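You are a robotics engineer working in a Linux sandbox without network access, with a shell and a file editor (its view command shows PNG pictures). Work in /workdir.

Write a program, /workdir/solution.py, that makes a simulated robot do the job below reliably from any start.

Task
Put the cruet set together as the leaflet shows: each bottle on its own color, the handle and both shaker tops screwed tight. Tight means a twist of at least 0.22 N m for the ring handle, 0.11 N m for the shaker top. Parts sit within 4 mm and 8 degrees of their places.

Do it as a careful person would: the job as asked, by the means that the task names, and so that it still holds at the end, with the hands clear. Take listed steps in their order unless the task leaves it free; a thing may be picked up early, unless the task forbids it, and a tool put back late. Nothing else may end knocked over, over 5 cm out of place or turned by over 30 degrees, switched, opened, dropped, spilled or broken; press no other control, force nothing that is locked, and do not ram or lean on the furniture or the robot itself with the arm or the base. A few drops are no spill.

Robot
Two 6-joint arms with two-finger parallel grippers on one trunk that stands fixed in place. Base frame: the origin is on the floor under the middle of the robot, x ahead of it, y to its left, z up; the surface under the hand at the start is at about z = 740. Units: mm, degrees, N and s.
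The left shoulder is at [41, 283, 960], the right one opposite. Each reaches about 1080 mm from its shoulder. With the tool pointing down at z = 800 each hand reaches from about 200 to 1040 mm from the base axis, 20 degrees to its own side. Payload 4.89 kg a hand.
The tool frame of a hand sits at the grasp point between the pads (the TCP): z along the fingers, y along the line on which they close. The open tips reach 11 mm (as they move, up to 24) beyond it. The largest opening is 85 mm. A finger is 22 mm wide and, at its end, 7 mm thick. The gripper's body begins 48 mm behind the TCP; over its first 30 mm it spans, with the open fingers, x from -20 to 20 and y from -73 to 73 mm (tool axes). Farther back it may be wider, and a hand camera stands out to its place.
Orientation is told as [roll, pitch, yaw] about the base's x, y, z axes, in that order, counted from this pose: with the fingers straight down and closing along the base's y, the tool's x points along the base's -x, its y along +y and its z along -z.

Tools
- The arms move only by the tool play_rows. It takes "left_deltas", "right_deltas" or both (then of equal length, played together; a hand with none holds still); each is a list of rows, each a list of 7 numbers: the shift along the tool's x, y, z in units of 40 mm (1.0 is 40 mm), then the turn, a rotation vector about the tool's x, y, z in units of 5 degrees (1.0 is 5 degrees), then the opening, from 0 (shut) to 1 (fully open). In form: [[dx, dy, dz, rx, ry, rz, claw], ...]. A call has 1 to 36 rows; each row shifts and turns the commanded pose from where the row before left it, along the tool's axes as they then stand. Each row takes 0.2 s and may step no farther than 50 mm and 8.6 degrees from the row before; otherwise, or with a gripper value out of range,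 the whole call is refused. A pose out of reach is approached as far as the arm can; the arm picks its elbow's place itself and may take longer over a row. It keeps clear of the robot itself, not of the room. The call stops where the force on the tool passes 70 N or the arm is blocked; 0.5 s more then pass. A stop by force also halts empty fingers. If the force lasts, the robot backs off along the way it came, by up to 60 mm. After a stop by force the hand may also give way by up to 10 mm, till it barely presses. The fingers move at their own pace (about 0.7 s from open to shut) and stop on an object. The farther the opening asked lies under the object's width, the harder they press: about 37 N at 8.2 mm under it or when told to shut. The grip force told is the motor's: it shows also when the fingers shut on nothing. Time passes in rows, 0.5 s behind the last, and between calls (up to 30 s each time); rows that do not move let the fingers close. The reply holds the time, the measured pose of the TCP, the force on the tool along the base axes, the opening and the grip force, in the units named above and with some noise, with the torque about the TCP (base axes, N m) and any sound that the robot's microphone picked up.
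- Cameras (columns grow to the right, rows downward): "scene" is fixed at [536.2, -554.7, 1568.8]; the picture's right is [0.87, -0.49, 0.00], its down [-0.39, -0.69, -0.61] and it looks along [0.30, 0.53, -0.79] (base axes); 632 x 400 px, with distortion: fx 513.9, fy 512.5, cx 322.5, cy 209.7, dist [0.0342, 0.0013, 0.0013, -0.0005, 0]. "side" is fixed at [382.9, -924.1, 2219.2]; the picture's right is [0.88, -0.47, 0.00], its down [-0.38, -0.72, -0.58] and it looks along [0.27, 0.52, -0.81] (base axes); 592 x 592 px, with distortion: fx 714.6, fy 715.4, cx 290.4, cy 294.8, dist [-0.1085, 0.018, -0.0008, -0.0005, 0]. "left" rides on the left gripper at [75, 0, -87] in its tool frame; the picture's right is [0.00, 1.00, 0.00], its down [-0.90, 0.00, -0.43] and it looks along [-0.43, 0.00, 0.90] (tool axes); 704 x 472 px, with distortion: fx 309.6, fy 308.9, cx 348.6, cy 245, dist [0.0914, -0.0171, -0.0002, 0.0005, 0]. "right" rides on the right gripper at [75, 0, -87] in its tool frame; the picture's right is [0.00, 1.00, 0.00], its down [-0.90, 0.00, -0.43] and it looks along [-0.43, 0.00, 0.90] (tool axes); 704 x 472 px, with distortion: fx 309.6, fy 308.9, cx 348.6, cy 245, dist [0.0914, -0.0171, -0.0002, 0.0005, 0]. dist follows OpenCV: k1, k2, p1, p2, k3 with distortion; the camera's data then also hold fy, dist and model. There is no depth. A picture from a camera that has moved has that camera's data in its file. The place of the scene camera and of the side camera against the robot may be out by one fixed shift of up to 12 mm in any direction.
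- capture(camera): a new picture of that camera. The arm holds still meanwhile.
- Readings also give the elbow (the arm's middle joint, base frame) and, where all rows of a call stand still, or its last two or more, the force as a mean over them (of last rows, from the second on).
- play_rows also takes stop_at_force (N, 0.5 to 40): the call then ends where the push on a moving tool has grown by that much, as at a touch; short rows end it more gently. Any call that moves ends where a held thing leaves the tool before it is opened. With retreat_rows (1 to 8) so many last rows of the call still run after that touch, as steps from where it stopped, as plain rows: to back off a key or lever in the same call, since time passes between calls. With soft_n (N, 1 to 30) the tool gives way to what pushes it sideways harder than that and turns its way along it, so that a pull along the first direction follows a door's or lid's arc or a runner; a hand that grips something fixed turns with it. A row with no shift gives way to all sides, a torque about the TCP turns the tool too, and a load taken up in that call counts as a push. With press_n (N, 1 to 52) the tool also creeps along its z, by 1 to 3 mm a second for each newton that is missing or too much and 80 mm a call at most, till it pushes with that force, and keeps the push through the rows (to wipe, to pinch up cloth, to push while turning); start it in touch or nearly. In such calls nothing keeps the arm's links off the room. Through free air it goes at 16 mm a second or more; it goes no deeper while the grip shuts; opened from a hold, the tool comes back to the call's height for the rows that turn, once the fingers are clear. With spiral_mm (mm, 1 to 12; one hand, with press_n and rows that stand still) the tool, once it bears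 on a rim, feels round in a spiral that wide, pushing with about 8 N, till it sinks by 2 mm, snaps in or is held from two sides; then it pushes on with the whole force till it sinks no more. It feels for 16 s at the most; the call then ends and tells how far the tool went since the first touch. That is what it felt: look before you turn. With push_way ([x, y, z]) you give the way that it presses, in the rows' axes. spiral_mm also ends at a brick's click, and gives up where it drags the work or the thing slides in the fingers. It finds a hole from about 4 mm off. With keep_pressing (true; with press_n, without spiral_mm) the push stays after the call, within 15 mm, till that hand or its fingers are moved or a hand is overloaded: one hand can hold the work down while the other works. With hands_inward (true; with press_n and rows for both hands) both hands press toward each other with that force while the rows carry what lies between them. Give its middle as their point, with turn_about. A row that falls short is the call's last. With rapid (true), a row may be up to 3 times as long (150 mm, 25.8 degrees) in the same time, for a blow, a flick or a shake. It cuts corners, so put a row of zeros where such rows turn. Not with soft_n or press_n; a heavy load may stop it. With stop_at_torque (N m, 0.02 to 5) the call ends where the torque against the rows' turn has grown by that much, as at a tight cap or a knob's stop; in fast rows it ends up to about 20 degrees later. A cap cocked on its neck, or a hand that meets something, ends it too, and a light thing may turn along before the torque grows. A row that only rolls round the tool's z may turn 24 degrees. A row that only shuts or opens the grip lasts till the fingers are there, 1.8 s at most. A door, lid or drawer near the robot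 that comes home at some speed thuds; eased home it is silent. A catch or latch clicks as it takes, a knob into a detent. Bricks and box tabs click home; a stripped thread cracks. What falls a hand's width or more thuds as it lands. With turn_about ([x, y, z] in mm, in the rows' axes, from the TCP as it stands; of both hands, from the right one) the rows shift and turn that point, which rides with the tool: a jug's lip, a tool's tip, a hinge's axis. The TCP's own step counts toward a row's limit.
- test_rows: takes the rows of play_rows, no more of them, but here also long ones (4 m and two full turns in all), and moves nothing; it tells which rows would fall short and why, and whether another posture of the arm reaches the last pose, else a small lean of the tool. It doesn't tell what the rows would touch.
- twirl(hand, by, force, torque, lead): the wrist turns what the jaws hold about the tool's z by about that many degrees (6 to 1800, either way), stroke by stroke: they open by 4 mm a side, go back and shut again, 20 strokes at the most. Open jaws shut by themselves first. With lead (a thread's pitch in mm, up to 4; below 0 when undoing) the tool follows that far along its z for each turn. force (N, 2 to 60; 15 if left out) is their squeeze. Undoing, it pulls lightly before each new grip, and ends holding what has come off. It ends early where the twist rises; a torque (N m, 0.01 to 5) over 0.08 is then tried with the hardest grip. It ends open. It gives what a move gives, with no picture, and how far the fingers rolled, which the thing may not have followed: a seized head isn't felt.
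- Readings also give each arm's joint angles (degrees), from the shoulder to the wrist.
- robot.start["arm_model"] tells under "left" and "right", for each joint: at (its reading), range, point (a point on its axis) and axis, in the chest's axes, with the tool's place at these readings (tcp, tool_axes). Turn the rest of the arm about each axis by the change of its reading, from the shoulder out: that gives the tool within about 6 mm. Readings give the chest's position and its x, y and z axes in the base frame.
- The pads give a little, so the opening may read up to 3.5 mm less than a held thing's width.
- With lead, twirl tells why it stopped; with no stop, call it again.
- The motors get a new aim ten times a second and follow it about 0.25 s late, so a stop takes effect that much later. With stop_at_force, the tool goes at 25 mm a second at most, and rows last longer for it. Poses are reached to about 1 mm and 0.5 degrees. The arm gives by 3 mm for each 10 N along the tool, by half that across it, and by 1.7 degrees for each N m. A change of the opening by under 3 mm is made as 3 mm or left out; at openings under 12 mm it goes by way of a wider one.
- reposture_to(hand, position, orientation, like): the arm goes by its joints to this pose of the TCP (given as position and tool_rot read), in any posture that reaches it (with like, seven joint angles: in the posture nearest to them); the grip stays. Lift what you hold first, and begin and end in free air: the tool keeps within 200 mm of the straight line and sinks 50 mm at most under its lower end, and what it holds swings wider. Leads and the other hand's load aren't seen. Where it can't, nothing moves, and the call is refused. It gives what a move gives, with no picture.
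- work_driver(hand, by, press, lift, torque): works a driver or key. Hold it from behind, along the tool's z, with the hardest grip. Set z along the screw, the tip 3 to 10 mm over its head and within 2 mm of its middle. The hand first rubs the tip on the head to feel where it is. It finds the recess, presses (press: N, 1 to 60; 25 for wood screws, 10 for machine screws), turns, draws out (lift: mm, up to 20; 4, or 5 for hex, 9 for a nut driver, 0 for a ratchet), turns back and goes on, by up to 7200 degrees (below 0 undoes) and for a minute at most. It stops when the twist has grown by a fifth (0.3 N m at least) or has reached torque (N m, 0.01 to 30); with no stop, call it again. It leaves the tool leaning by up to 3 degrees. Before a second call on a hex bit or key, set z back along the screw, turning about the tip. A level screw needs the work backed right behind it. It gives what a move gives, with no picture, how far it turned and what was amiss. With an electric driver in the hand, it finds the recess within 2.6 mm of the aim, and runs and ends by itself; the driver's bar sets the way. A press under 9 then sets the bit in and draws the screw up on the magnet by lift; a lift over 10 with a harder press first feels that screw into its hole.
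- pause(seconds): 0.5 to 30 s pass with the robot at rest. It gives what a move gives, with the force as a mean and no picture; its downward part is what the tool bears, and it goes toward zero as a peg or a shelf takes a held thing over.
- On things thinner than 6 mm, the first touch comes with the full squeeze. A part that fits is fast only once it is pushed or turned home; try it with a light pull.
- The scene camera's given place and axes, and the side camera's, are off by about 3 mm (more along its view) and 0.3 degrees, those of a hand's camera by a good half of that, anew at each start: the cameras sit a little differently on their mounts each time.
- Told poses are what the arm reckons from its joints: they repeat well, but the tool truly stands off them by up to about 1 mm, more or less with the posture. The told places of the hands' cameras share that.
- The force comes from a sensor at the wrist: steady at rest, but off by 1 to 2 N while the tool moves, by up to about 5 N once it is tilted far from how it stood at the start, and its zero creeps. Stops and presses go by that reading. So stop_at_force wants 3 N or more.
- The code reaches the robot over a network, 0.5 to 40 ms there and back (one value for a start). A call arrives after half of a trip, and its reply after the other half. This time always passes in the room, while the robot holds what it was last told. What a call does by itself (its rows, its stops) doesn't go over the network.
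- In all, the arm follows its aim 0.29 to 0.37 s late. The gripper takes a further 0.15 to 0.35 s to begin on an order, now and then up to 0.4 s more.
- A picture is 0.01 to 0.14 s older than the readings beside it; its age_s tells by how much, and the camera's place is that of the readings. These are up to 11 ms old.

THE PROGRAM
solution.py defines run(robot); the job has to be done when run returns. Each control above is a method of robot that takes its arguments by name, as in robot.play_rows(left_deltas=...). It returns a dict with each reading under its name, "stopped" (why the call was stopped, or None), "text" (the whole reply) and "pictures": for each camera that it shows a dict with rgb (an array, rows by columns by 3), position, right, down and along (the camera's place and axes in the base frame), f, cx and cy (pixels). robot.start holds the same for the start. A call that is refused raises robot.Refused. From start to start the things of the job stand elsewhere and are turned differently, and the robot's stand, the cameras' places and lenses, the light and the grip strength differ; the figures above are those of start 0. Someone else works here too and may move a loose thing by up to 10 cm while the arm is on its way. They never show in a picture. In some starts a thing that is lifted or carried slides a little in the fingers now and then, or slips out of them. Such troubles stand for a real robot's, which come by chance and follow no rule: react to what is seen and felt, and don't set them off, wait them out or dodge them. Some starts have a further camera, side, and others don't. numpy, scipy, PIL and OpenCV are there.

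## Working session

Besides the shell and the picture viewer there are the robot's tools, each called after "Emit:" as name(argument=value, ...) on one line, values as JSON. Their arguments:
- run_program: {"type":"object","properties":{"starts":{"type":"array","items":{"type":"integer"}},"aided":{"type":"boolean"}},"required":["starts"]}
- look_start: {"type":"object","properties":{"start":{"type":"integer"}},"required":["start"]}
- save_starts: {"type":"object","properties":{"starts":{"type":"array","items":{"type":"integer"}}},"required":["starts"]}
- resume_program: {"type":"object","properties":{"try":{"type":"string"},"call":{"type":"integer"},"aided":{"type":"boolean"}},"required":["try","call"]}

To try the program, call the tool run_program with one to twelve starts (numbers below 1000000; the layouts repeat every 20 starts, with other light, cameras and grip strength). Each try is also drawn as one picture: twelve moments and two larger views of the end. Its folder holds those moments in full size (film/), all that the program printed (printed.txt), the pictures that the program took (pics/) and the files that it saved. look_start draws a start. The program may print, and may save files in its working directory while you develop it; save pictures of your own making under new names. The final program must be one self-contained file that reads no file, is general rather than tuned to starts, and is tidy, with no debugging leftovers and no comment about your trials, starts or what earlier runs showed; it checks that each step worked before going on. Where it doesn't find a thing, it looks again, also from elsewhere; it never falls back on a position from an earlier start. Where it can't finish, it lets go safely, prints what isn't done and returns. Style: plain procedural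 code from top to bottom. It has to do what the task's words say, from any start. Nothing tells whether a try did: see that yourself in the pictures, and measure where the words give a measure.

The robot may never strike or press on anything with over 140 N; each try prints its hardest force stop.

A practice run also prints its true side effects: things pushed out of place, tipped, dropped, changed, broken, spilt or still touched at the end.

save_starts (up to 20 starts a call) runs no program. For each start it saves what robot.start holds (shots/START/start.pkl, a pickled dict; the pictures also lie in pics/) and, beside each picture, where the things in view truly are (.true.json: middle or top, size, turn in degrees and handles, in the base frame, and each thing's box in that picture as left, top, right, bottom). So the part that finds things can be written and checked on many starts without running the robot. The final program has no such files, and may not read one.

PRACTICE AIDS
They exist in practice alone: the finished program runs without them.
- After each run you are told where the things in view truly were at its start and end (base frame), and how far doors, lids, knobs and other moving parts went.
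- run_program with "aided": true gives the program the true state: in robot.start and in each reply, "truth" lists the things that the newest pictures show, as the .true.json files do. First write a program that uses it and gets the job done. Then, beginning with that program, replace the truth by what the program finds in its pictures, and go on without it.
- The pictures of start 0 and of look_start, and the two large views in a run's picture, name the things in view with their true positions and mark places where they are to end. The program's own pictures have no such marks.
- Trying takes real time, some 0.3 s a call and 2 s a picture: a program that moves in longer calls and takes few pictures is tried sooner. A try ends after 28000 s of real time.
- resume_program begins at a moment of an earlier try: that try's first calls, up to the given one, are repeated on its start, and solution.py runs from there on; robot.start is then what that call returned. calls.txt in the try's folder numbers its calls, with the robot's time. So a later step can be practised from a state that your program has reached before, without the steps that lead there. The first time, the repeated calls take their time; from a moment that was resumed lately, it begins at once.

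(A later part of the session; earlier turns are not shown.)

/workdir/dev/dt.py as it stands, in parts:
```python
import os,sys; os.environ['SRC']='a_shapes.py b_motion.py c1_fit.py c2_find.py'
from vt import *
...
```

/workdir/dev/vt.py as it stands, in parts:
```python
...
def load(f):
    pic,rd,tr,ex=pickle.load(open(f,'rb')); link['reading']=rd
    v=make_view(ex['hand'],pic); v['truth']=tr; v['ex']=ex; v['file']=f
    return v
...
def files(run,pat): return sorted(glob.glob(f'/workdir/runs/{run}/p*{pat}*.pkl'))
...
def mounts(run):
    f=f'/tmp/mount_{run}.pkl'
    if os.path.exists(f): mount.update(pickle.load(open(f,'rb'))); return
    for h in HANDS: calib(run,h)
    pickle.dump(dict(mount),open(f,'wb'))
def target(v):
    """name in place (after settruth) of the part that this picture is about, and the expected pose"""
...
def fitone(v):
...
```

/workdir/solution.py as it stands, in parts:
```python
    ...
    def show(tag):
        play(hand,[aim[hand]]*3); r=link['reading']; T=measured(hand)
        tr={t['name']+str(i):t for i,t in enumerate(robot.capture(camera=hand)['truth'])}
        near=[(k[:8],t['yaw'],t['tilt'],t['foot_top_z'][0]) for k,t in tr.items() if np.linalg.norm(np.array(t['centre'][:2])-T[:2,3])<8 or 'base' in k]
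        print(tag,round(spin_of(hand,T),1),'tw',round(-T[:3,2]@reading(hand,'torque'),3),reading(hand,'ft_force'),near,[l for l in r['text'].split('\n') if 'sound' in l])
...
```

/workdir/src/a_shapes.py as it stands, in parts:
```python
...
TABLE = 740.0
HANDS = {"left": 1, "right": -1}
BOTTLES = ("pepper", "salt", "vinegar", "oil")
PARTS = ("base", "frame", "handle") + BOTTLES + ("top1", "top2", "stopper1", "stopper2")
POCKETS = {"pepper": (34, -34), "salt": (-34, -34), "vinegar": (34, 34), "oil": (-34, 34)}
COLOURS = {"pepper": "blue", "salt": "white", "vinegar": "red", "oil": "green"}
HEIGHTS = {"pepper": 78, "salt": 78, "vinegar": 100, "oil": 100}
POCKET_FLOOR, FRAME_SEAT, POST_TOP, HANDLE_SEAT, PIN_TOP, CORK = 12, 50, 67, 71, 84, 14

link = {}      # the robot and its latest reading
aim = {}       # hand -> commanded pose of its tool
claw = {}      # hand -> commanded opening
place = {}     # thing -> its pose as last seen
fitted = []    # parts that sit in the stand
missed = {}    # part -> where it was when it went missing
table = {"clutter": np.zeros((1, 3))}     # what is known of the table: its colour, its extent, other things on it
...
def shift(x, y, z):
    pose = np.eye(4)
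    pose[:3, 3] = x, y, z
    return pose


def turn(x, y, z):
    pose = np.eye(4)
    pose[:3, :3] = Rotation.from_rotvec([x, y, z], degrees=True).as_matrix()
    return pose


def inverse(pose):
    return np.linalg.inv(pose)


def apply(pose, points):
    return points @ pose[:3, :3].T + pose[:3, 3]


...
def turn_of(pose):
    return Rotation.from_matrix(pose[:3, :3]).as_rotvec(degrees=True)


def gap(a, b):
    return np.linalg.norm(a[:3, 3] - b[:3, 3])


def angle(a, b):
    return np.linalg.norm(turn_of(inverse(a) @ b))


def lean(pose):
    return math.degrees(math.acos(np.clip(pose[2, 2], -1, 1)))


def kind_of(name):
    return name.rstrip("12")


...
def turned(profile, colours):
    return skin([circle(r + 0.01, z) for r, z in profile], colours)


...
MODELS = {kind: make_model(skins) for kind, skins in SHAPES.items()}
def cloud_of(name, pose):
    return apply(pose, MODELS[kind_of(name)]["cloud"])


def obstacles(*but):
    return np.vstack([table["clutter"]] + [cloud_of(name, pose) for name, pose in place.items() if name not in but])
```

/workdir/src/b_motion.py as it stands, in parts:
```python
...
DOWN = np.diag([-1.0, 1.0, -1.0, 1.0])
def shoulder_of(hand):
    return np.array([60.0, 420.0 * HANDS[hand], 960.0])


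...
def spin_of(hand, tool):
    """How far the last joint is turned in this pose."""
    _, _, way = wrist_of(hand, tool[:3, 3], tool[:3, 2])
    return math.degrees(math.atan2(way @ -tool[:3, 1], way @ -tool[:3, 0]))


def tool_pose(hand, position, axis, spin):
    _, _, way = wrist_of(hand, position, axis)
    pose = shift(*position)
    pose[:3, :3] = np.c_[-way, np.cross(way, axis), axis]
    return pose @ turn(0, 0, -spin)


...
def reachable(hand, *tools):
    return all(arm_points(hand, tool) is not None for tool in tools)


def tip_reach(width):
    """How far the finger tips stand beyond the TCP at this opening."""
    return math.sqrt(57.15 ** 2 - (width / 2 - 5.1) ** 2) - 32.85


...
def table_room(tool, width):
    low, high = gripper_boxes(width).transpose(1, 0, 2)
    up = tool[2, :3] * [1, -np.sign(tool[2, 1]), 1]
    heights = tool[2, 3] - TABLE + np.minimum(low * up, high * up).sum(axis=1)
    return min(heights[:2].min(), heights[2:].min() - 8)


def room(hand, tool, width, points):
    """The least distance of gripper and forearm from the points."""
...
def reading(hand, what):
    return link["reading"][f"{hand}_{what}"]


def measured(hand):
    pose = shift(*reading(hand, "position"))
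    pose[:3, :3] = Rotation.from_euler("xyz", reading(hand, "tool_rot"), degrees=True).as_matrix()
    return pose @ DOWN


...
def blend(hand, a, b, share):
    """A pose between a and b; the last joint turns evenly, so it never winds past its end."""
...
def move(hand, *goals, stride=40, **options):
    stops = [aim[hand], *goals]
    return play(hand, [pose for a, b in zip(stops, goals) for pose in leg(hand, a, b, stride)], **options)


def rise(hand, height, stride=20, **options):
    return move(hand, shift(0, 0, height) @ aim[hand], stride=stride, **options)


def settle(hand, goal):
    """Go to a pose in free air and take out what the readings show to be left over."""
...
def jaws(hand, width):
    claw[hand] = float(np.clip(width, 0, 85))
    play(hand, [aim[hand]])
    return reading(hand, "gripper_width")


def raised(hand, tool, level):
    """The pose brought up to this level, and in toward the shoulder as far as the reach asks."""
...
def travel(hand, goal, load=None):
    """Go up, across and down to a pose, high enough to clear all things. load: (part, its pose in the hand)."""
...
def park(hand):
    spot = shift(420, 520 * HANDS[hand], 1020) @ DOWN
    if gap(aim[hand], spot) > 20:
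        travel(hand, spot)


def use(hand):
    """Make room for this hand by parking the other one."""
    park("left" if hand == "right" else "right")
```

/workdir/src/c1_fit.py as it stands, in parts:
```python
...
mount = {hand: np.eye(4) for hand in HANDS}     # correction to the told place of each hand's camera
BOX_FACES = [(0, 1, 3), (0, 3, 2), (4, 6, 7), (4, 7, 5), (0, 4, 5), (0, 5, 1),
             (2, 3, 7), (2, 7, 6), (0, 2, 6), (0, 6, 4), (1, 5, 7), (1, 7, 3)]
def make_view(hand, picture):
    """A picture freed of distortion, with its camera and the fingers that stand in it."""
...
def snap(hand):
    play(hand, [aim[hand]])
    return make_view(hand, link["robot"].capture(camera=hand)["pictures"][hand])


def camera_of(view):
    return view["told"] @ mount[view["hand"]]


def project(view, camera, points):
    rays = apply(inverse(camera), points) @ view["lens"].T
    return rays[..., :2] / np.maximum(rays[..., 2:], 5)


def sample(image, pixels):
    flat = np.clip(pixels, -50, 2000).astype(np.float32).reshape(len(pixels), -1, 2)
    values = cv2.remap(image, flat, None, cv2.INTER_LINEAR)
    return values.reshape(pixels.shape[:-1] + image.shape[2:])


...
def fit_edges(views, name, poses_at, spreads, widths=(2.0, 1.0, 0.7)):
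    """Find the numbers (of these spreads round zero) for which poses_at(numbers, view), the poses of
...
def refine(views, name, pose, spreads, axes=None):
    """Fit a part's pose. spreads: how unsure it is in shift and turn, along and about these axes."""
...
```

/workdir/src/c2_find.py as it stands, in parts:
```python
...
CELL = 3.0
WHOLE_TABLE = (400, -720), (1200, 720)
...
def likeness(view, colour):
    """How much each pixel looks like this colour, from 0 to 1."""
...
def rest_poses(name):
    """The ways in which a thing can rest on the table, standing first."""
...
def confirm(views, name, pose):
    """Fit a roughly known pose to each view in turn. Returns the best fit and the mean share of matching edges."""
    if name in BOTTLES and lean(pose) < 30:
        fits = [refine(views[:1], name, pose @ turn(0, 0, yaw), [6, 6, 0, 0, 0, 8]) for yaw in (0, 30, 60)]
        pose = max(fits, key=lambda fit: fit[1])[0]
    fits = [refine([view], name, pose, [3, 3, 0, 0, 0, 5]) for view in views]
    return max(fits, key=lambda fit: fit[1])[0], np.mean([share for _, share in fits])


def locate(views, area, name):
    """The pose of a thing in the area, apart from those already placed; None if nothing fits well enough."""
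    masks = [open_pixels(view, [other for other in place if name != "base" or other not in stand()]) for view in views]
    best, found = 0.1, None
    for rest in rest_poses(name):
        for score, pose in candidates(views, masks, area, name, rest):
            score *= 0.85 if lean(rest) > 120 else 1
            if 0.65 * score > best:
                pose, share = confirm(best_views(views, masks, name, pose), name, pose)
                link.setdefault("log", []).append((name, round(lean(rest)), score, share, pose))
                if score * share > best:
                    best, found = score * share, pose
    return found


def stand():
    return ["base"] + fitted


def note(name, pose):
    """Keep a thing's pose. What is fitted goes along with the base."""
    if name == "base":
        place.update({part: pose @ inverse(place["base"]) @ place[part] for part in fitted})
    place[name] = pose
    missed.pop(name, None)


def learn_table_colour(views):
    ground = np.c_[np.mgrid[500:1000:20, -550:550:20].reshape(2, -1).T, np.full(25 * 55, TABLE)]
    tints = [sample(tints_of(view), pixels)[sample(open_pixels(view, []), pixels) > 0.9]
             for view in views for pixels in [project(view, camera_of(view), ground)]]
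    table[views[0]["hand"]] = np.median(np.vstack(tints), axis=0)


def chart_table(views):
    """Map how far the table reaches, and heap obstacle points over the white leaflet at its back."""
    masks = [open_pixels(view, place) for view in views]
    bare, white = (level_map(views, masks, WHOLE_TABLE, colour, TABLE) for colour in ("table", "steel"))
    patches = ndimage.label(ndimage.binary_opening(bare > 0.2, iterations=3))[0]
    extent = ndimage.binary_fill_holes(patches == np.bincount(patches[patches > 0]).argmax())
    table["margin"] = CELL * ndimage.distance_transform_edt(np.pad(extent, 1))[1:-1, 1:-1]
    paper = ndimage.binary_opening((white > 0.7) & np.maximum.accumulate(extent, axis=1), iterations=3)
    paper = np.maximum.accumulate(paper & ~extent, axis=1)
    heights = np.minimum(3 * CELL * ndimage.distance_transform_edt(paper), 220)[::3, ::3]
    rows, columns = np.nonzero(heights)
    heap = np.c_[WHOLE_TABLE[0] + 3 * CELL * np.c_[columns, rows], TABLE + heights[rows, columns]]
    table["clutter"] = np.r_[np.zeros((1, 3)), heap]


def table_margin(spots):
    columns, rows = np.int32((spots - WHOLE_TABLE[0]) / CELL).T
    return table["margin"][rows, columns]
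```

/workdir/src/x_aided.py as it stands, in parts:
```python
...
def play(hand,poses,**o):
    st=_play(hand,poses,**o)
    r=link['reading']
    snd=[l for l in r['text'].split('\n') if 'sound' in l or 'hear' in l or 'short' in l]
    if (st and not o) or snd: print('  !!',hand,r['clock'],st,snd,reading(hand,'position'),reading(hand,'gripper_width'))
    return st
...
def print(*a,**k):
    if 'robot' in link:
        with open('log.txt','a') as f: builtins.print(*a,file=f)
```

View /workdir/dev/m1.png

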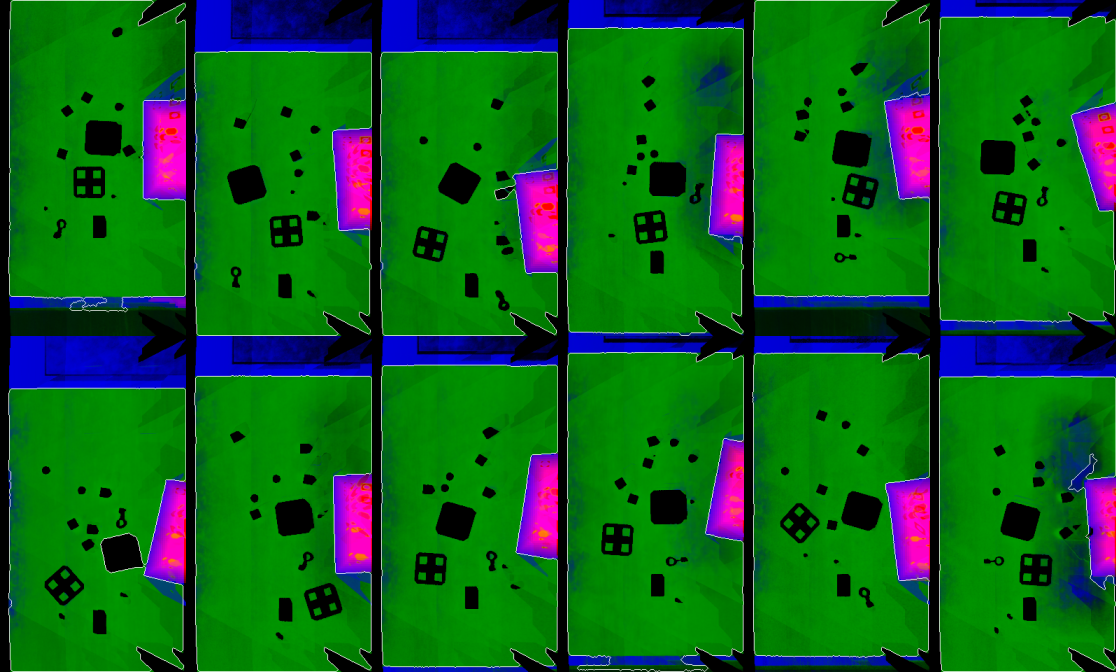

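```bash
cd /workdir/src; python3 - <<'E'
s=open('c2_find.py').read()
s=s.replace('''    return max(fits, key=lambda fit: fit[1])[0], np.mean([share for _, share in fits])
''','''    poses, shares = map(np.array, zip(*fits))
    pose = poses[shares.argmax()].copy()
    pose[:3, 3] = np.average(poses[:, :3, 3], axis=0, weights=shares ** 2 + 1e-6)
    return pose, shares.mean()
''').replace('Returns the best fit and the mean share of matching edges','Returns their mean, and the share of matching edges').replace('best, found = 0.1, None','best, found = 0.12, None')
s=s.replace('''    paper = np.maximum.accumulate(paper & ~extent, axis=1)
''','''    for pose in place.values():
        column, row = cell_of(pose[:2, 3])
        paper[max(0, row - 15):row + 15, :column + 6] = False
    paper = np.maximum.accumulate(paper & ~extent, axis=1)
''')
s=s[:s.index('def table_margin')].rstrip()+'\n'
s=s.replace('''def learn_table_colour''','''def cell_of(spots):
    return np.int32((spots - WHOLE_TABLE[0]) / CELL).T


def learn_table_colour''')
open('c2_find.py','w').write(s)
E
cat > c3_look.py <<'E'


# ---------------------------------------------------------------- looking

SEARCH_ORDER = ("oil", "pepper", "vinegar", "base", "frame", "salt", "holder", "handle",
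                "top1", "top2", "stopper1", "stopper2")
STATIONS = (((580, 440), (850, 440), (850, 150), (580, 150)), ((700, 560), (880, 300), (880, 0), (680, 60)))


def survey():
    """Look over the whole table with both hands, from more places if need be, and find all that is loose."""
    views = []
    for stations in STATIONS:
        for hand, side in HANDS.items():
            use(hand)
            claw[hand] = 85.0
            for x, y in stations:
                travel(hand, raised(hand, shift(x, side * y, TABLE + 280) @ turn(0, -5, 0) @ DOWN, 0))
                views.append(snap(hand))
            if hand not in table:
                learn_table_colour(views[-len(stations):])
        for name in set(place) - set(stand()):
            del place[name]
        for name in SEARCH_ORDER:
            pose = None if name in fitted else locate(views, WHOLE_TABLE, name)
            if pose is not None:
                note(name, pose)
        chart_table(views)
        if set(PARTS) <= set(place) - set(missed):
            break


def lose(name, spot):
    """Note that a part isn't where it was thought to be. A stand with parts in it is still kept clear of."""
    missed[name] = np.clip(spot[:2], np.add(WHOLE_TABLE[0], 100), np.subtract(WHOLE_TABLE[1], 100))
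    if name != "base" or not fitted:
        place.pop(name, None)


def find(name):
    """Make sure that a part's pose is known: look round where it went missing, then over the whole table."""
    if name in missed:
        spot, hand, views = missed[name], link["hand"], []
        claw[hand] = 85.0
        for spin in (-70, 0, 70):
            tool = raised(hand, tool_pose(hand, np.r_[spot, TABLE + 200], DOWN[:3, 2], spin), 0)
            if room(hand, tool, 85, obstacles()) > 15:
                travel(hand, tool)
                views.append(snap(hand))
        pose = locate(views, (spot - 180, spot + 180), name) if views else None
        if pose is not None:
            note(name, pose)
    if name in missed or name not in place:
        survey()
    return name in place and name not in missed


def calibrate(hand):
    """Find how the hand's camera really sits, from pictures of the base with the wrist turned four ways."""
    use(hand)
    link["hand"], claw[hand], views = hand, 85.0, []
    for spin, height in ((-135, 150), (-45, 105), (45, 150), (135, 105)):
        tool = tool_pose(hand, place["base"][:3, 3] + [0, 0, height], DOWN[:3, 2], spin)
        travel(hand, raised(hand, tool, 0))
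        views.append(snap(hand))
        if refine(views[-1:], "base", place["base"], [4, 4, 0, 0, 0, 3])[1] < SEEN:
            lose("base", place["base"][:3, 3])
            return False
    base, _ = confirm(views, "base", place["base"])

    def poses_at(numbers, view):
        return (base @ shift(*numbers[:2], 0) @ turn(0, 0, numbers[2]),
                view["told"] @ shift(*numbers[3:6]) @ turn(*numbers[6:]))

    numbers, _ = fit_edges(views, "base", poses_at, [1.5, 1.5, 1, 1.5, 1.5, 2, 0.25, 0.25, 0.25], (2, 1, 0.7, 0.7))
    mount[hand] = shift(*numbers[3:6]) @ turn(*numbers[6:])
    base = poses_at(numbers, views[0])[0]
    note("base", max((base @ turn(0, 0, yaw) for yaw in SQUARE_ON), key=lambda pose: pads_match(views, pose)))
    return all(refine([view], "base", base, [0.3, 0.3, 0, 0, 0, 0.3])[1] > SEEN for view in views)


def pads_match(views, base):
    """How well the colours in the base's pockets agree with this pose of it."""
    pad = np.c_[np.mgrid[-12:13:6, -12:13:6].reshape(2, -1).T, np.full(25, POCKET_FLOOR)]
    return sum(sample(likeness(view, COLOURS[name]), project(view, camera_of(view), apply(base, pad + (*at, 0)))).mean()
               for view in views for name, at in POCKETS.items())


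def look_at(hand, name):
    """Correct the pose of a part on the table from where the hand is. False if it isn't there."""
    pose, share = refine([snap(hand)], name, place[name], [3, 3, 0, 0, 0, 4])
    if share > SEEN:
        note(name, pose)
    else:
        lose(name, place[name][:3, 3])
    return share > SEEN


def look_in_hand(view, grasp):
    """Correct the grasp by how the part really sits between the pads."""
    name, tool = grasp["name"], view["tool"]
    pose = tool @ inverse(grasp["hold"])
    spreads = [0.8, 0.3, 2.5, 0.3, 1.5, 2 if name == "frame" else 0.3]
    seen, share = refine([view], name, pose, spreads, pose @ grasp["axes"])
    place[name] = seen if share > SEEN / 2 else pose
    grasp["hold"] = inverse(place[name]) @ tool


def look_at_stand(view, bottle=None):
    """Correct the poses of the stand and of a bottle in it. False if the stand isn't there."""
    upper = "frame" if "frame" in fitted else "base"
    pose, share = refine([view], upper, place[upper], [2.5, 2.5, 0.5, 0, 0, 2.5])
    if share < SEEN:
        return False
    note("base", pose @ inverse(place[upper]) @ place["base"])
    if upper == "frame":
        place["base"], _ = refine([view], "base", place["base"], [0.3, 0.3, 0, 0, 0, 0.6])
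    if bottle:
        neck = place[bottle] @ shift(0, 0, HEIGHTS[bottle])
        place[bottle], _ = refine([view], bottle, place[bottle], [1.2, 1.2, 0, 0.3, 0.3, 2], neck)
    return True
E
cat > d_handling.py <<'E'


# ---------------------------------------------------------------- picking up and putting down

# kind: height of the grip on the part, lowest height for the finger tips, how far the tips
# may pass the gripped point, the part's width there, and the directions in which the jaws may close
ANY_WAY = range(0, 360, 15)
GRIPS = {"base": (61, 51.5, 9.5, 10.2, SQUARE_ON), "frame": (14, 5.5, 8.5, 25, ANY_WAY),
         "handle": (70, 50, 20, 8, (0, 180)), "socket": (11, 1.5, 9, 24, ANY_WAY),
         "pepper": (57, 46, 11, 36, SQUARE_ON), "salt": (57, 46, 11, 36, SQUARE_ON),
         "vinegar": (69, 56, 13, 36, SQUARE_ON), "oil": (69, 56, 13, 36, SQUARE_ON),
         "top": (12, 1.5, 6, 29, ANY_WAY), "stopper": (30, 16, 7.4, 21, ANY_WAY)}
STAND_OFF = 85


def grip_depth(pose, pad, lowest, width):
    """How far the tips can pass the gripped point, given in the pose of the pads on the part."""
    tool = pose @ pad
    floor = pose[2, 3] + lowest if lean(pose) < 30 else TABLE + 1.5
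    if tool[2, 2] > -0.6:
        return -1
    return (tool[2, 3] - floor - 11 * abs(tool[2, 0]) - (width / 2 + 7) * abs(tool[2, 1])) / -tool[2, 2]


def strain(hand, tool):
    """A cost for slanted, far or wound-up poses."""
    far = np.linalg.norm(tool[:2, 3] - shoulder_of(hand)[:2])
    return 0.12 * (180 - lean(tool)) + 0.004 * far + 0.006 * abs(spin_of(hand, tool))


def crowding(hand, tool, width, points):
    """A cost for coming close to other things on the way in or out along the fingers."""
    least = min(room(hand, tool @ shift(0, 0, -back), width, points) for back in (0, 25, 50))
    if least < 2 or table_room(tool, width) < 0:
        return math.inf
    return max(0, 14 - least) ** 2 / 12


def plan_grasp(name, goals, pose=None, square=False, sweep=0):
    """The best way to take a part from its pose to one of the goals, or None.

    With square, the fingers lie along its axis; with sweep, they can roll that far either way at the goal."""
    pose = place[name] if pose is None else pose
    height, lowest, deepest, width, ways = GRIPS["socket" if name == "handle" and lean(pose) > 30 else kind_of(name)]
    in_stand = goals[0][2, 3] > TABLE + 10 and lean(goals[0]) < 10
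    floors = TABLE, goals[0][2, 3] + max(lowest, height - deepest) - 3 if in_stand else TABLE
    points = obstacles(name)
    near = [np.r_[points[:1], points[(np.linalg.norm(points[:, :2] - at[:2, 3], axis=1) < 420)
                                     & (points[:, 2] > floor)]] for at, floor in zip((pose, goals[0]), floors)]
    options = []
    for way in ways:
        axes = shift(0, 0, height) @ turn(0, 0, way)
        for slant in (0,) if square else range(-136, 137, 8):
            for aside in (0, -6, 6) if name in BOTTLES and abs(slant) < 10 else (0,):
                pad = axes @ turn(0, slant, 0) @ DOWN @ shift(aside, 0, 0)
                depth = min(grip_depth(pose, pad, lowest, width), deepest)
                for hand in HANDS:
                    tool = pose @ pad @ shift(0, 0, depth - tip_reach(width))
                    if depth > 0.5 and reachable(hand, tool, tool @ shift(0, 0, -STAND_OFF), shift(0, 0, 30) @ tool):
                        cost = strain(hand, tool) + 0.1 * abs(aside) + (hand != link["hand"])
                        options.append((cost, hand, axes, pad, depth, tool))
    best = {"cost": math.inf}
    for cost, hand, axes, pad, depth, tool in sorted(options, key=lambda option: option[0]):
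        if cost + 2 > best["cost"]:
            break
        squeeze, margin = min((crowding(hand, tool, width + m, near[0]) + (20 - m) / 3, m) for m in (20, 10))
        for goal in goals:
            reach = min(depth, grip_depth(goal, pad, lowest, width))
            hold = pad @ shift(0, 0, reach - tip_reach(width))
            end = goal @ hold
            total = cost + squeeze + strain(hand, end) + max(0, 3 - reach)
            ends = [end @ turn(0, 0, sweep), end @ turn(0, 0, -sweep)] if sweep else [end]
            above = shift(0, 0, 100 if in_stand else 60) @ end, end @ shift(0, 0, -STAND_OFF)
            if reach > 0.5 and total < best["cost"] and reachable(hand, *ends, *above):
                total += max(crowding(hand, end, width + 8, near[1]) for end in ends)
                if total < best["cost"]:
                    best = {"cost": total, "hand": hand, "name": name, "hold": hold, "axes": axes, "goal": goal,
                            "width": width, "open": width + margin}
    return best if "hand" in best else None


def holding(grasp):
    return abs(reading(grasp["hand"], "gripper_width") - grasp["width"] + 0.8) < 3.5 and claw[grasp["hand"]] == 0


def pick_up(grasp):
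    """Look at the part from close by, grip it and lift it. False if that didn't work."""
    hand, name, hold = grasp["hand"], grasp["name"], grasp["hold"]
    use(hand)
    link["hand"], claw[hand], expected = hand, grasp["open"], place[name]
    travel(hand, expected @ hold @ shift(0, 0, -STAND_OFF))
    if not look_at(hand, name):
        return False
    tool = place[name] @ hold
    if gap(expected, place[name]) > 6 or angle(expected, place[name]) > 8 or not reachable(hand, tool):
        return False
    settle(hand, tool @ shift(0, 0, 30 - STAND_OFF))
    if not move(hand, tool, stride=10, stop_at_force=8):
        settle(hand, tool)
        jaws(hand, 0)
        if holding(grasp) and not rise(hand, 22, stride=8) and holding(grasp):
            return True
    let_go(grasp, grasp["open"])
    lose(name, place[name][:3, 3])
    return False


def let_go(grasp, width):
    """Open the jaws and draw back along the fingers."""
    hand = grasp["hand"]
    jaws(hand, width)
    move(hand, raised(hand, aim[hand] @ shift(0, 0, -STAND_OFF), 0), stride=20)


def carry(grasp, above):
    """Bring the held part over its goal. False if it was lost or stopped on the way."""
    hand, name = grasp["hand"], grasp["name"]
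    stopped = travel(hand, shift(0, 0, above) @ grasp["goal"] @ grasp["hold"], (name, inverse(grasp["hold"])))
    return not stopped and holding(grasp)


def touch_down(grasp, goal, above, force):
    """Lower the part from above a goal till it touches. Returns how high it then is over the goal."""
    hand, tool = grasp["hand"], goal @ grasp["hold"]
    if not settle(hand, shift(0, 0, above) @ tool):
        move(hand, shift(0, 0, -5) @ tool, stride=4, stop_at_force=force)
    return measured(hand)[2, 3] - tool[2, 3]


def put_down(grasp):
    """Set the held part on the table at its goal, or elsewhere if something is in the way there."""
    hand, name, done = grasp["hand"], grasp["name"], False
    for _ in range(3):
        if holding(grasp) and carry(grasp, 25):
            look_in_hand(snap(hand), grasp)
            done = touch_down(grasp, grasp["goal"], 14, 8 if name == "base" else 3) < 6 and holding(grasp)
        if done or not holding(grasp):
            break
        table["clutter"] = np.r_[table["clutter"], [grasp["goal"][:3, 3] * [1, 1, 0] + [0, 0, TABLE + 10]]]
        rise(hand, 30)
        aim_at_table(grasp)
    if done:
        note(name, grasp["goal"])
    else:
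        lose(name, aim[hand][:3, 3])
    let_go(grasp, grasp["width"] + 14)
    return done


def aim_at_table(grasp):
    """Change the goal to a free spot near the hand."""
    spot = free_spot(grasp["name"], {grasp["hand"]: 720}, aim[grasp["hand"]][:2, 3])
    goal = grasp["goal"].copy()
    goal[:2, 3] = spot
    goal[2, 3] += TABLE - cloud_of(grasp["name"], goal)[:, 2].min()
    grasp["goal"] = goal


def free_spot(name, within, near):
    """A place on the table for a part, with room round it, that the hands in within reach from straight above."""
    spots = np.mgrid[540:860:10.0, -560:561:10.0].reshape(2, -1).T
    points = obstacles(name)
    size = np.linalg.norm(MODELS[kind_of(name)]["cloud"][:, :2], axis=1).max()
    space = cKDTree(points[:, :2]).query(spots)[0] - size
    tall = cKDTree(points[(points[:, 2] > TABLE + 45) | (points[:, 2] == 0), :2]).query(spots)[0] - size
    far = np.max([np.linalg.norm(spots - shoulder_of(hand)[:2], axis=1) - reach
                  for hand, reach in within.items()], axis=0)
    columns, rows = cell_of(spots)
    cost = (np.linalg.norm(spots - near, axis=1) / 100 + np.maximum(0, far) / 10
            + np.maximum(0, 45 - space) / 4 + np.maximum(0, 85 - tall) / 15
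            + 100 * (space < 8) + 100 * (table["margin"][rows, columns] < size + 15))
    return spots[np.argmin(cost)]


def nearest_hands(name):
    return sorted(HANDS, key=lambda hand: np.linalg.norm(place[name][:3, 3] - shoulder_of(hand)))


def spot_goals(name, hand, rest):
    spot = free_spot(name, {hand: 780, nearest_hands("base")[0]: 720}, place[name][:2, 3])
    return [shift(*spot, TABLE) @ turn(0, 0, yaw) @ rest for yaw in range(0, 360, 30)]


def set_out(name):
    """Stand a part up within easy reach, or else lay it there so that it can be stood up next."""
    rests = rest_poses(name)
    for hand in nearest_hands(name):
        standing = spot_goals(name, hand, rests[0])
        grasp = plan_grasp(name, standing)
        if not grasp and rests[1:]:
            lying = [goal for goal in spot_goals(name, hand, rests[1]) if plan_grasp(name, standing, goal)]
            grasp = lying and plan_grasp(name, lying)
        if grasp:
            return pick_up(grasp) and put_down(grasp)
    lose(name, place[name][:3, 3])
    return False
E
cat > e_steps.py <<'E'


# ---------------------------------------------------------------- putting a part in its seat

# kind: height over the seat for looking, height just over the rim, height under which it has gone in,
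# the push that ends the way down, and the step by which it feels about for the opening
ENTRIES = {"frame": (45, 40, 2.5, 6, 0.7), "handle": (40, 19, 8, 4, 0.8),
           **dict.fromkeys(BOTTLES, (58, 48, 2.2, 7, 1.2)),
           "top": (55, 18, 8, 4, 1.2), "stopper": (55, 20, 12.3, 4, 0.7)}
HANDLE_TWIST, TOP_TWIST = 0.22, 0.11


def seat_of(name, on):
    """Where a part belongs; on names the bottle that a top or stopper goes on."""
    seat = place["base"].copy()
    if on:
        seat[:3, 3] = apply(place[on], np.array([0, 0, HEIGHTS[on] - (CORK if "stopper" in name else 12)]))
    elif name in BOTTLES:
        frame = place["frame"] @ shift(0, 0, -FRAME_SEAT)
        frame = min((frame @ turn(0, 0, yaw) for yaw in SQUARE_ON), key=lambda pose: angle(pose, seat))
        seat = blend(link["hand"], seat, frame, 0.5) @ shift(*POCKETS[name], POCKET_FLOOR)
    else:
        seat = seat @ shift(0, 0, FRAME_SEAT if name == "frame" else HANDLE_SEAT)
    return seat


def plan_fitting(name, on):
    """A grasp that takes a standing part straight to its seat, or None."""
    if lean(place[name]) > 30:
        return None
    seat, kind = seat_of(name, on), kind_of(name)
    x, y, _ = apply(inverse(seat), place["base"][:3, 3])
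    yaws = SQUARE_ON if name in BOTTLES + ("frame",) else np.add(ANY_WAY, math.degrees(math.atan2(y, x)))
    return plan_grasp(name, [seat @ turn(0, 0, yaw) for yaw in yaws],
                      square=kind in ("handle", "top", "stopper"), sweep=20 if kind == "top" else 0)


def take_aim(grasp, on):
    """From over the seat, see both the part in the fingers and the seat. False if the stand isn't there."""
    view, before = snap(grasp["hand"]), seat_of(grasp["name"], on)
    look_in_hand(view, grasp)
    if not look_at_stand(view, on):
        lose("base", place["base"][:3, 3])
        return False
    grasp["goal"] = seat_of(grasp["name"], on) @ inverse(before) @ grasp["goal"]
    return True


def insert(grasp, on):
    """Lower the part into its seat. While it lands too high, lift it, look again and try a little aside."""
    hand = grasp["hand"]
    look, rim, entered, force, step = ENTRIES[kind_of(grasp["name"])]
    twists = (2, -2) if grasp["name"] in BOTTLES + ("frame",) else ()
    rounds = [[(0, 0, 0)], [(0, 0, 0)] + [(0, 0, yaw) for yaw in twists]]
    rounds += [[(r * step * math.cos(a), r * step * math.sin(a), 0) for a in np.arange(6 * r) * np.pi / (3 * r)]
               for r in (1, 2)]
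    if not carry(grasp, look):
        return False
    for offsets in rounds:
        if not take_aim(grasp, on):
            return False
        for x, y, yaw in offsets:
            goal = grasp["goal"] @ shift(x, y, 0) @ turn(0, 0, yaw)
            height = touch_down(grasp, goal, rim, force)
            if not holding(grasp):
                return False
            if height < entered:
                grasp["goal"] = goal
                return True
            rise(hand, rim - height, stride=8)
        rise(hand, look - rim, stride=15)
    return False


def twist_of(hand):
    """The twist that the tool exerts, clockwise from above."""
    play(hand, [aim[hand]] * 2)
    return -float(measured(hand)[:3, 2] @ reading(hand, "torque"))


def roll(hand, degrees, pitch=0.0, **options):
    """Turn the tool about its own axis, clockwise from above, and follow a thread's pitch."""
    count = math.ceil(abs(degrees) / (6 if options else 20))
    step = turn(0, 0, degrees / count) @ shift(0, 0, pitch * degrees / count / 360)
    return play(hand, [aim[hand] @ np.linalg.matrix_power(step, i + 1) for i in range(count)], **options)


def screw(grasp, stroke, last, opening, pitch, needed):
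    """Screw the held part down in strokes that end at the wrist angle last. True once it bears the needed twist.

    It runs down quickly till the twist rises, and is then tightened in small steps with a margin."""
    hand, twists = grasp["hand"], []
    idle = twist_of(hand)
    for _ in range(math.ceil(360 * (7 / pitch + 1) / stroke)):
        left = spin_of(hand, aim[hand]) - last
        if twists or (left > 1 and roll(hand, left, pitch, stop_at_torque=0.08)):
            while holding(grasp) and spin_of(hand, aim[hand]) - 2.5 > last:
                roll(hand, 2.5)
                twists.append(twist_of(hand) - idle)
                if twists[-1] > needed + 0.13 or len(twists) > 28:
                    return max(twists) > 1.3 * needed
            twists = twists if max(twists, default=0) > 0.09 else []
        if not holding(grasp):
            return False
        jaws(hand, opening)
        roll(hand, -stroke)
        jaws(hand, 0)
    return False


def tighten_handle(grasp, on):
    return screw(grasp, 180, -90, 60, 1, HANDLE_TWIST)


def tighten_top(grasp, on):
    """Screw a top tight, in strokes as long as the things round it allow."""
    hand, opening = grasp["hand"], grasp["width"] + 8
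    points, tool, free = obstacles(grasp["name"], on), shift(0, 0, -4) @ aim[hand], []
    for way in (1, -1):
        rolled = [tool @ turn(0, 0, way * degrees) for degrees in range(15, 46, 3)]
        clear = [reachable(hand, pose) and room(hand, pose, opening, points) > 3.5 for pose in rolled]
        free.append(12 + 3 * np.cumprod(clear).sum())
    return screw(grasp, sum(free), spin_of(hand, tool) - free[0], opening, 2, TOP_TWIST)


def press_stopper(grasp, on):
    """Start the stopper in the neck, then press it home with the shut finger tips."""
    hand, tool = grasp["hand"], grasp["goal"] @ grasp["hold"]
    move(hand, shift(0, 0, -6) @ tool, stride=2, stop_at_force=14)
    jaws(hand, grasp["width"] + 8)
    dome = tool.copy()
    dome[:3, 3] = apply(grasp["goal"], np.array([0, 0, 41 + tip_reach(0)]))
    move(hand, shift(0, 0, 18) @ dome, stride=15)
    jaws(hand, 0)
    move(hand, shift(0, 0, -20) @ dome, stride=2, stop_at_force=38)
    if measured(hand)[2, 3] > dome[2, 3] + 1.5:
        play(hand, [aim[hand]] * 10, press_n=50)
    height = measured(hand)[2, 3] - dome[2, 3]
    rise(hand, 20)
    return abs(height) < 3


def sits(hand, name, on):
    """See whether a part that was let go is in its seat; if it doesn't show, look again with the wrist turned."""
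    for _ in range(2):
        view = snap(hand)
        if look_at_stand(view, on):
            pose, share = refine([view], name, place[name], [0.8, 0.8, 1, 0.7, 0.7, 2])
            if share > SEEN and gap(pose, seat_of(name, on)) < 4 and lean(pose) < 8:
                place[name] = shift(*(pose - place[name])[:2, 3], 0) @ place[name] if on else pose
                return True
        spin = spin_of(hand, aim[hand])
        travel(hand, raised(hand, tool_pose(hand, aim[hand][:3, 3], DOWN[:3, 2], spin - 90 * np.sign(spin)), TABLE + 200))
    return False


def fit(name, on=None, fasten=None):
    """Take a part, put it in its seat and fasten it; begin again wherever it is moved, dropped or won't go in."""
    for _ in range(10):
        if not (find("base") and find(name)):
            return False
        grasp = plan_fitting(name, on)
        if not grasp:
            set_out(name)
        elif pick_up(grasp):
            hand = grasp["hand"]
            if not insert(grasp, on):
                aim_at_table(grasp)
                if put_down(grasp):
                    lose(name, place[name][:3, 3])
                continue
            fast = fasten(grasp, on) if fasten else True
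            place[name] = measured(hand) @ inverse(grasp["hold"])
            place[name][:3, 3] = grasp["goal"][:3, 3]
            fitted.append(name)
            let_go(grasp, grasp["width"] + 8)
            if sits(hand, name, on):
                return fast
            fitted.remove(name)
            lose(name, place[name][:3, 3])
    return False


# ---------------------------------------------------------------- the leaflet's steps

def set_base():
    """Have the base where both hands reach it from straight above, with room round it."""
    spot = free_spot("base", dict.fromkeys(HANDS, 770), place["base"][:2, 3])
    if np.linalg.norm(spot - place["base"][:2, 3]) < 25:
        return True
    grasp = plan_grasp("base", [shift(*spot, TABLE) @ turn(0, 0, yaw) for yaw in ANY_WAY])
    return grasp is None or (pick_up(grasp) and put_down(grasp))


def prepare():
    survey()
    return any(find("base") and set_base() and all(map(calibrate, HANDS)) for _ in range(5))


STEPS = [("setting out the base", prepare),
         ("the frame on the post", fit, "frame"),
         ("the ring handle screwed tight", fit, "handle", None, tighten_handle),
         *[(f"the {name} bottle on its {COLOURS[name]} field", fit, name) for name in BOTTLES],
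         ("the salt shaker's top screwed tight", fit, "top1", "salt", tighten_top),
         ("the pepper shaker's top screwed tight", fit, "top2", "pepper", tighten_top),
         ("the oil cruet's stopper", fit, "stopper1", "oil", press_stopper),
         ("the vinegar cruet's stopper", fit, "stopper2", "vinegar", press_stopper)]


def run(robot):
    link.update(robot=robot, reading=robot.start, hand="left")
    for hand in HANDS:
        aim[hand], claw[hand] = measured(hand), 85.0
    undone = list(STEPS)
    while undone and undone[0][1](*undone[0][2:]):
        del undone[0]
    for hand in HANDS:
        park(hand)
    print("Not done: " + "; ".join(step[0] for step in undone) if undone else "The cruet set is together.")
E
python3 - <<'E'
s=open('a_shapes.py').read()
s=s.replace('''POCKET_FLOOR, FRAME_SEAT''','''SQUARE_ON = (0, 90, 180, 270)
POCKET_FLOOR, FRAME_SEAT''',1)
open('a_shapes.py','w').write(s)
s=open('c1_fit.py').read()
s=s.replace('''BOX_FACES =''','''SEEN = 0.25     # the share of a part's edges that have to match for it to count as seen
BOX_FACES =''',1)
open('c1_fit.py','w').write(s)
E
cd ../dev; cat > /tmp/s6.py <<'E'
import sys; sys.path.insert(0,'/workdir/dev')
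from dt import *
import collections
R=collections.defaultdict(list); rng=np.random.default_rng(0)
for r in sys.argv[1:]:
    run='015_start'+r; mounts(run)
    for f in files(run,'look')+files(run,'after')+files(run,'held'):
        v=load(f); tag=os.path.basename(f)[:-4].split('_'); n,E=target(v)
        if n is None: continue
        k=kind_of(n); k='bottle' if k in BOTTLES else k
        if tag[1]=='look':
            P=place[n]; R['look',k,'true'].append(refine([v],n,shift(*rng.normal(size=2)*2,0)@P,[3,3,0,0,0,4])[1])
            for d in (18,30,70):
                a=rng.uniform(0,6.3); T,sh=refine([v],n,shift(d*np.cos(a),d*np.sin(a),0)@P,[3,3,0,0,0,4])
                if gap(T,P)>6: R['look',k,'off'].append(sh)
        elif tag[1]=='after':
            R['after',k,'true'].append(refine([v],n,place[n],[.8,.8,1,.7,.7,2])[1])
            if 'frame' in place: R['stand','after','true'].append(refine([v],'frame',place['frame'],[2.5,2.5,.5,0,0,2.5])[1])
        elif v['ex']['extra']['goal'][2,3]>750 and lean(v['ex']['extra']['goal'])<5:
            up='frame' if n!='frame' else 'base'
            if up not in place: continue
            R['stand',k,'true'].append(refine([v],up,place[up],[2.5,2.5,.5,0,0,2.5])[1])
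            a=rng.uniform(0,6.3); R['stand','all','off'].append(refine([v],up,shift(40*np.cos(a),40*np.sin(a),0)@place[up],[2.5,2.5,.5,0,0,2.5])[1])
            R['held',k,'true'].append(fitone(v)[3])
pickle.dump(dict(R),open(f'/tmp/R{sys.argv[1]}.pkl','wb'))
E
export OMP_NUM_THREADS=1; time (python3 /tmp/s6.py 1 2 3 4 5 6 &  python3 /tmp/s6.py 7 8 9 11 12; wait); python3 -c "
import pickle,numpy as np
np.set_printoptions(precision=2,suppress=True)
a,b=[pickle.load(open(f'/tmp/R{i}.pkl','rb')) for i in (1,7)]
for k in sorted(a): x=a[k]+b.get(k,[]); print(k,len(x),np.percentile(x,[0,10,50,90,100]))"
```

```text
('after', 'bottle', 'true') 44 [0.26 0.45 0.57 0.69 0.72]
('after', 'frame', 'true') 11 [0.53 0.53 0.57 0.61 0.62]
('after', 'handle', 'true') 11 [0.34 0.34 0.38 0.4  0.43]
('after', 'stopper', 'true') 22 [0.27 0.44 0.52 0.58 0.64]
('after', 'top', 'true') 21 [0.37 0.39 0.5  0.6  0.65]
('held', 'bottle', 'true') 47 [0.38 0.45 0.53 0.59 0.67]
('held', 'frame', 'true') 13 [0.52 0.54 0.6  0.62 0.64]
('held', 'handle', 'true') 11 [0.35 0.38 0.43 0.45 0.46]
('held', 'stopper', 'true') 22 [0.28 0.33 0.37 0.46 0.49]
('held', 'top', 'true') 24 [0.47 0.52 0.56 0.61 0.65]
('look', 'base', 'off') 30 [0.06 0.07 0.16 0.23 0.24]
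('look', 'base', 'true') 10 [0.51 0.52 0.57 0.61 0.63]
('look', 'bottle', 'off') 144 [0.01 0.01 0.05 0.12 0.21]
('look', 'bottle', 'true') 48 [0.43 0.47 0.54 0.62 0.65]
('look', 'frame', 'off') 48 [0.05 0.08 0.2  0.35 0.37]
('look', 'frame', 'true') 16 [0.58 0.62 0.69 0.71 0.72]
('look', 'handle', 'off') 78 [0.01 0.01 0.05 0.12 0.23]
('look', 'handle', 'true') 26 [0.19 0.23 0.33 0.41 0.49]
('look', 'stopper', 'off') 84 [0.   0.01 0.02 0.06 0.14]
('look', 'stopper', 'true') 28 [0.52 0.56 0.61 0.63 0.65]
('look', 'top', 'off') 111 [0.01 0.01 0.03 0.06 0.1 ]
('look', 'top', 'true') 37 [0.48 0.49 0.6  0.68 0.69]
('stand', 'after', 'true') 109 [0.34 0.45 0.56 0.64 0.73]
('stand', 'all', 'off') 117 [0.01 0.05 0.09 0.2  0.31]
('stand', 'bottle', 'true') 47 [0.39 0.5  0.59 0.67 0.7 ]
('stand', 'frame', 'true') 13 [0.53 0.55 0.58 0.64 0.69]
('stand', 'handle', 'true') 11 [0.48 0.52 0.55 0.57 0.57]
('stand', 'stopper', 'true') 22 [0.42 0.48 0.55 0.67 0.68]
('stand', 'top', 'true') 24 [0.31 0.43 0.59 0.66 0.7 ]
real	0m28.225s
user	0m48.350s
sys	0m2.895s
```

```bash
cd /workdir/src; python3 - <<'E'
s=open('c1_fit.py').read()
s=s.replace('''SEEN = 0.25     # the share of a part's edges that have to match for it to count as seen
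''','')
open('c1_fit.py','w').write(s)
s=open('c3_look.py').read()
s=s.replace('''STATIONS =''','''# The share of a part's edges that have to match for it to count as seen.
SEEN = {**dict.fromkeys(PARTS, 0.22), "base": 0.3, "frame": 0.4, "handle": 0.16, "stand": 0.27}
STATIONS =''',1)
s=s.replace('[1] < SEEN:','[1] < SEEN["base"]:').replace('[1] > SEEN for','[1] > SEEN["base"] for').replace('if share > SEEN:','if share > SEEN[name]:').replace('return share > SEEN\n','return share > SEEN[name]\n').replace('share > SEEN / 2','share > SEEN[name] / 2').replace('if share < SEEN:','if share < SEEN["stand"]:')
open('c3_look.py','w').write(s)
s=open('e_steps.py').read()
s=s.replace('share > SEEN and','share > SEEN[name] and')
open('e_steps.py','w').write(s)
E
cat > x_dev.py <<'E'


import builtins, pickle, sys, time, traceback
NAMES={'cruet stand base':'base','bottle frame':'frame','oil cruet':'oil','vinegar cruet':'vinegar','salt shaker':'salt','pepper shaker':'pepper','ring handle':'handle','shaker top':'top','cruet stopper':'stopper','stopper holder':'holder'}
D={'n':0,'truth':[]}
def log(*a):
    with open('log.txt','a') as f: builtins.print(f"{link['reading']['clock']:.0f}",*a,file=f)
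def tpose(t): return shift(*t['centre'])@turn(0,0,t['yaw'])@turn(t['tilt'],0,0)@shift(0,0,-t['size'][2]/2)
def R(v,n=1): return np.round(v,n).tolist()
def err(name,P):
    ts=[tpose(t) for t in D['truth'] if NAMES.get(t['name'])==kind_of(name)]
    if P is None or not ts: return ''
    T=min(ts,key=lambda T:gap(T,P))
    return f"err{R((P-T)[:3,3])} lean {lean(P):.0f}/{lean(T):.0f}"
def snap(hand):
    play(hand,[aim[hand]])
    r=link['robot'].capture(camera=hand); D['n']+=1; D['truth']=r.get('truth') or []
    tag=sys._getframe(1).f_code.co_name
    pickle.dump((r['pictures'][hand],{k:v for k,v in link['reading'].items() if k not in('pictures','arm_model')},D['truth'],dict(hand=hand,place=dict(place),fitted=list(fitted),extra=D.get('grasp'),mount=dict(mount),table=dict((h,table.get(h)) for h in HANDS))),open(f"p{D['n']:03d}_{tag}.pkl",'wb'))
    return make_view(hand,r['pictures'][hand])
_play=play
def play(hand,poses,**o):
    st=_play(hand,poses,**o); r=link['reading']
    snd=[l[:80] for l in r['text'].split('\n') if 'sound' in l or 'hear' in l or 'short' in l]
    if (st and (not o or 'left the' in st)) or snd: log('  !!',hand,st and st[:70],snd,reading(hand,'position'),reading(hand,'gripper_width'))
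    return st
def wrap(fn,show):
    def w(*a,**k):
        if a and isinstance(a[0],dict) and 'hold' in a[0]: D['grasp']=dict(a[0])
        t=time.process_time(); r=fn(*a,**k); t=time.process_time()-t
        s=show(r,*a)
        if s is not None: log(fn.__name__,s,f"cpu{t:.0f}" if t>4 else '')
        return r
    return w
_refine=refine
def refine(views,name,pose,spreads,axes=None):
    P,sh=_refine(views,name,pose,spreads,axes); who=sys._getframe(1).f_code.co_name
    if who in('look_at','look_in_hand','look_at_stand','sits','calibrate'):
        c=MODELS[kind_of(name)]['cloud'].mean(axis=0)
        log('    ',who,f"p{D['n']}",name,f"{sh:.2f}",'d',R(apply(P,c)-apply(pose,c)),R(turn_of(P@inverse(pose))),err(name,P))
    return P,sh
def show_locate(r,views,area,name):
    L=sorted(link.pop('log',[]),key=lambda x:-x[2]*x[3])[:3]
    return f"{name} {None if r is None else R(r[:3,3],0)} {err(name,r)} "+' '.join(f"{l}:{s:.2f}*{sh:.2f}" for n,l,s,sh,P in L)
locate=wrap(locate,show_locate)
pick_up=wrap(pick_up,lambda r,g:(g['name'],g['hand'],bool(r),'tilt',round(180-lean(aim[g['hand']])),'cost',round(float(g['cost']),1),'w',reading(g['hand'],'gripper_width')))
put_down=wrap(put_down,lambda r,g:(g['name'],bool(r),R(g['goal'][:3,3],0),round(lean(g['goal']))))
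touch_down=wrap(touch_down,lambda r,g,*a:(g['name'],round(float(r),1),reading(g['hand'],'ft_force')))
insert=wrap(insert,lambda r,g,*a:(g['name'],r))
TW=[]
twist_of=wrap(twist_of,lambda r,*a:TW.append(round(r,2)))
def show_screw(r,g,stroke,*a):
    s=(g['name'],bool(r),'stroke',float(stroke),list(TW)); TW.clear(); return s
screw=wrap(screw,show_screw)
sits=wrap(sits,lambda r,h,n,o:(n,r))
lose=wrap(lose,lambda r,n,s:(n,R(s,0)))
set_out=wrap(set_out,lambda r,n:(n,bool(r)))
calibrate=wrap(calibrate,lambda r,h:(h,r,R(mount[h][:3,3]),R(turn_of(mount[h]),2)))
plan_fitting=wrap(plan_fitting,lambda r,n,o:None if r else (n,'none'))
_run=run
def run(robot):
    try: _run(robot)
    except Exception: log(traceback.format_exc()); raise
    log('END',fitted)
E
cat > ../dev/build.sh <<'E'
#!/bin/sh
cd /workdir/src
cat a_shapes.py b_motion.py c1_fit.py c2_find.py c3_look.py d_handling.py e_steps.py "$@" > ../solution.py
python3 -c "exec(open('/workdir/solution.py').read())" && wc -l ../solution.py
E
chmod +x ../dev/build.sh; ../dev/build.sh x_dev.py; python3 -m pyflakes ../solution.py 2>&1 | head; df -h /workdir | tail -1
```

```text
1340 ../solution.py
python3.13: No module named pyflakes
/dev/vda        252G  3.1G   79G   4% /
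```

```bash
cd /workdir; cat > dev/lint.py <<'E'
import ast,builtins,sys,dis,types
src=open('/workdir/solution.py').read(); g={}; exec(src,g)
used=set()
def walk(c):
    for i in dis.get_instructions(c):
        if i.opname in('LOAD_GLOBAL','LOAD_NAME'):
            used.add(i.argval)
            if i.argval not in g and not hasattr(builtins,i.argval): print('undefined',i.argval,c.co_name)
    for k in c.co_consts:
        if isinstance(k,types.CodeType): walk(k)
walk(compile(src,'s','exec'))
print('unused',[n for n in g if n not in used and not n.startswith('__') and n!='run'])
print('long',[i+1 for i,l in enumerate(src.split('\n')) if len(l)>120][:30])
E
python3 dev/lint.py
```

```text
unused []
long [110, 135, 1210, 1280, 1295, 1301, 1316, 1320, 1322]
```

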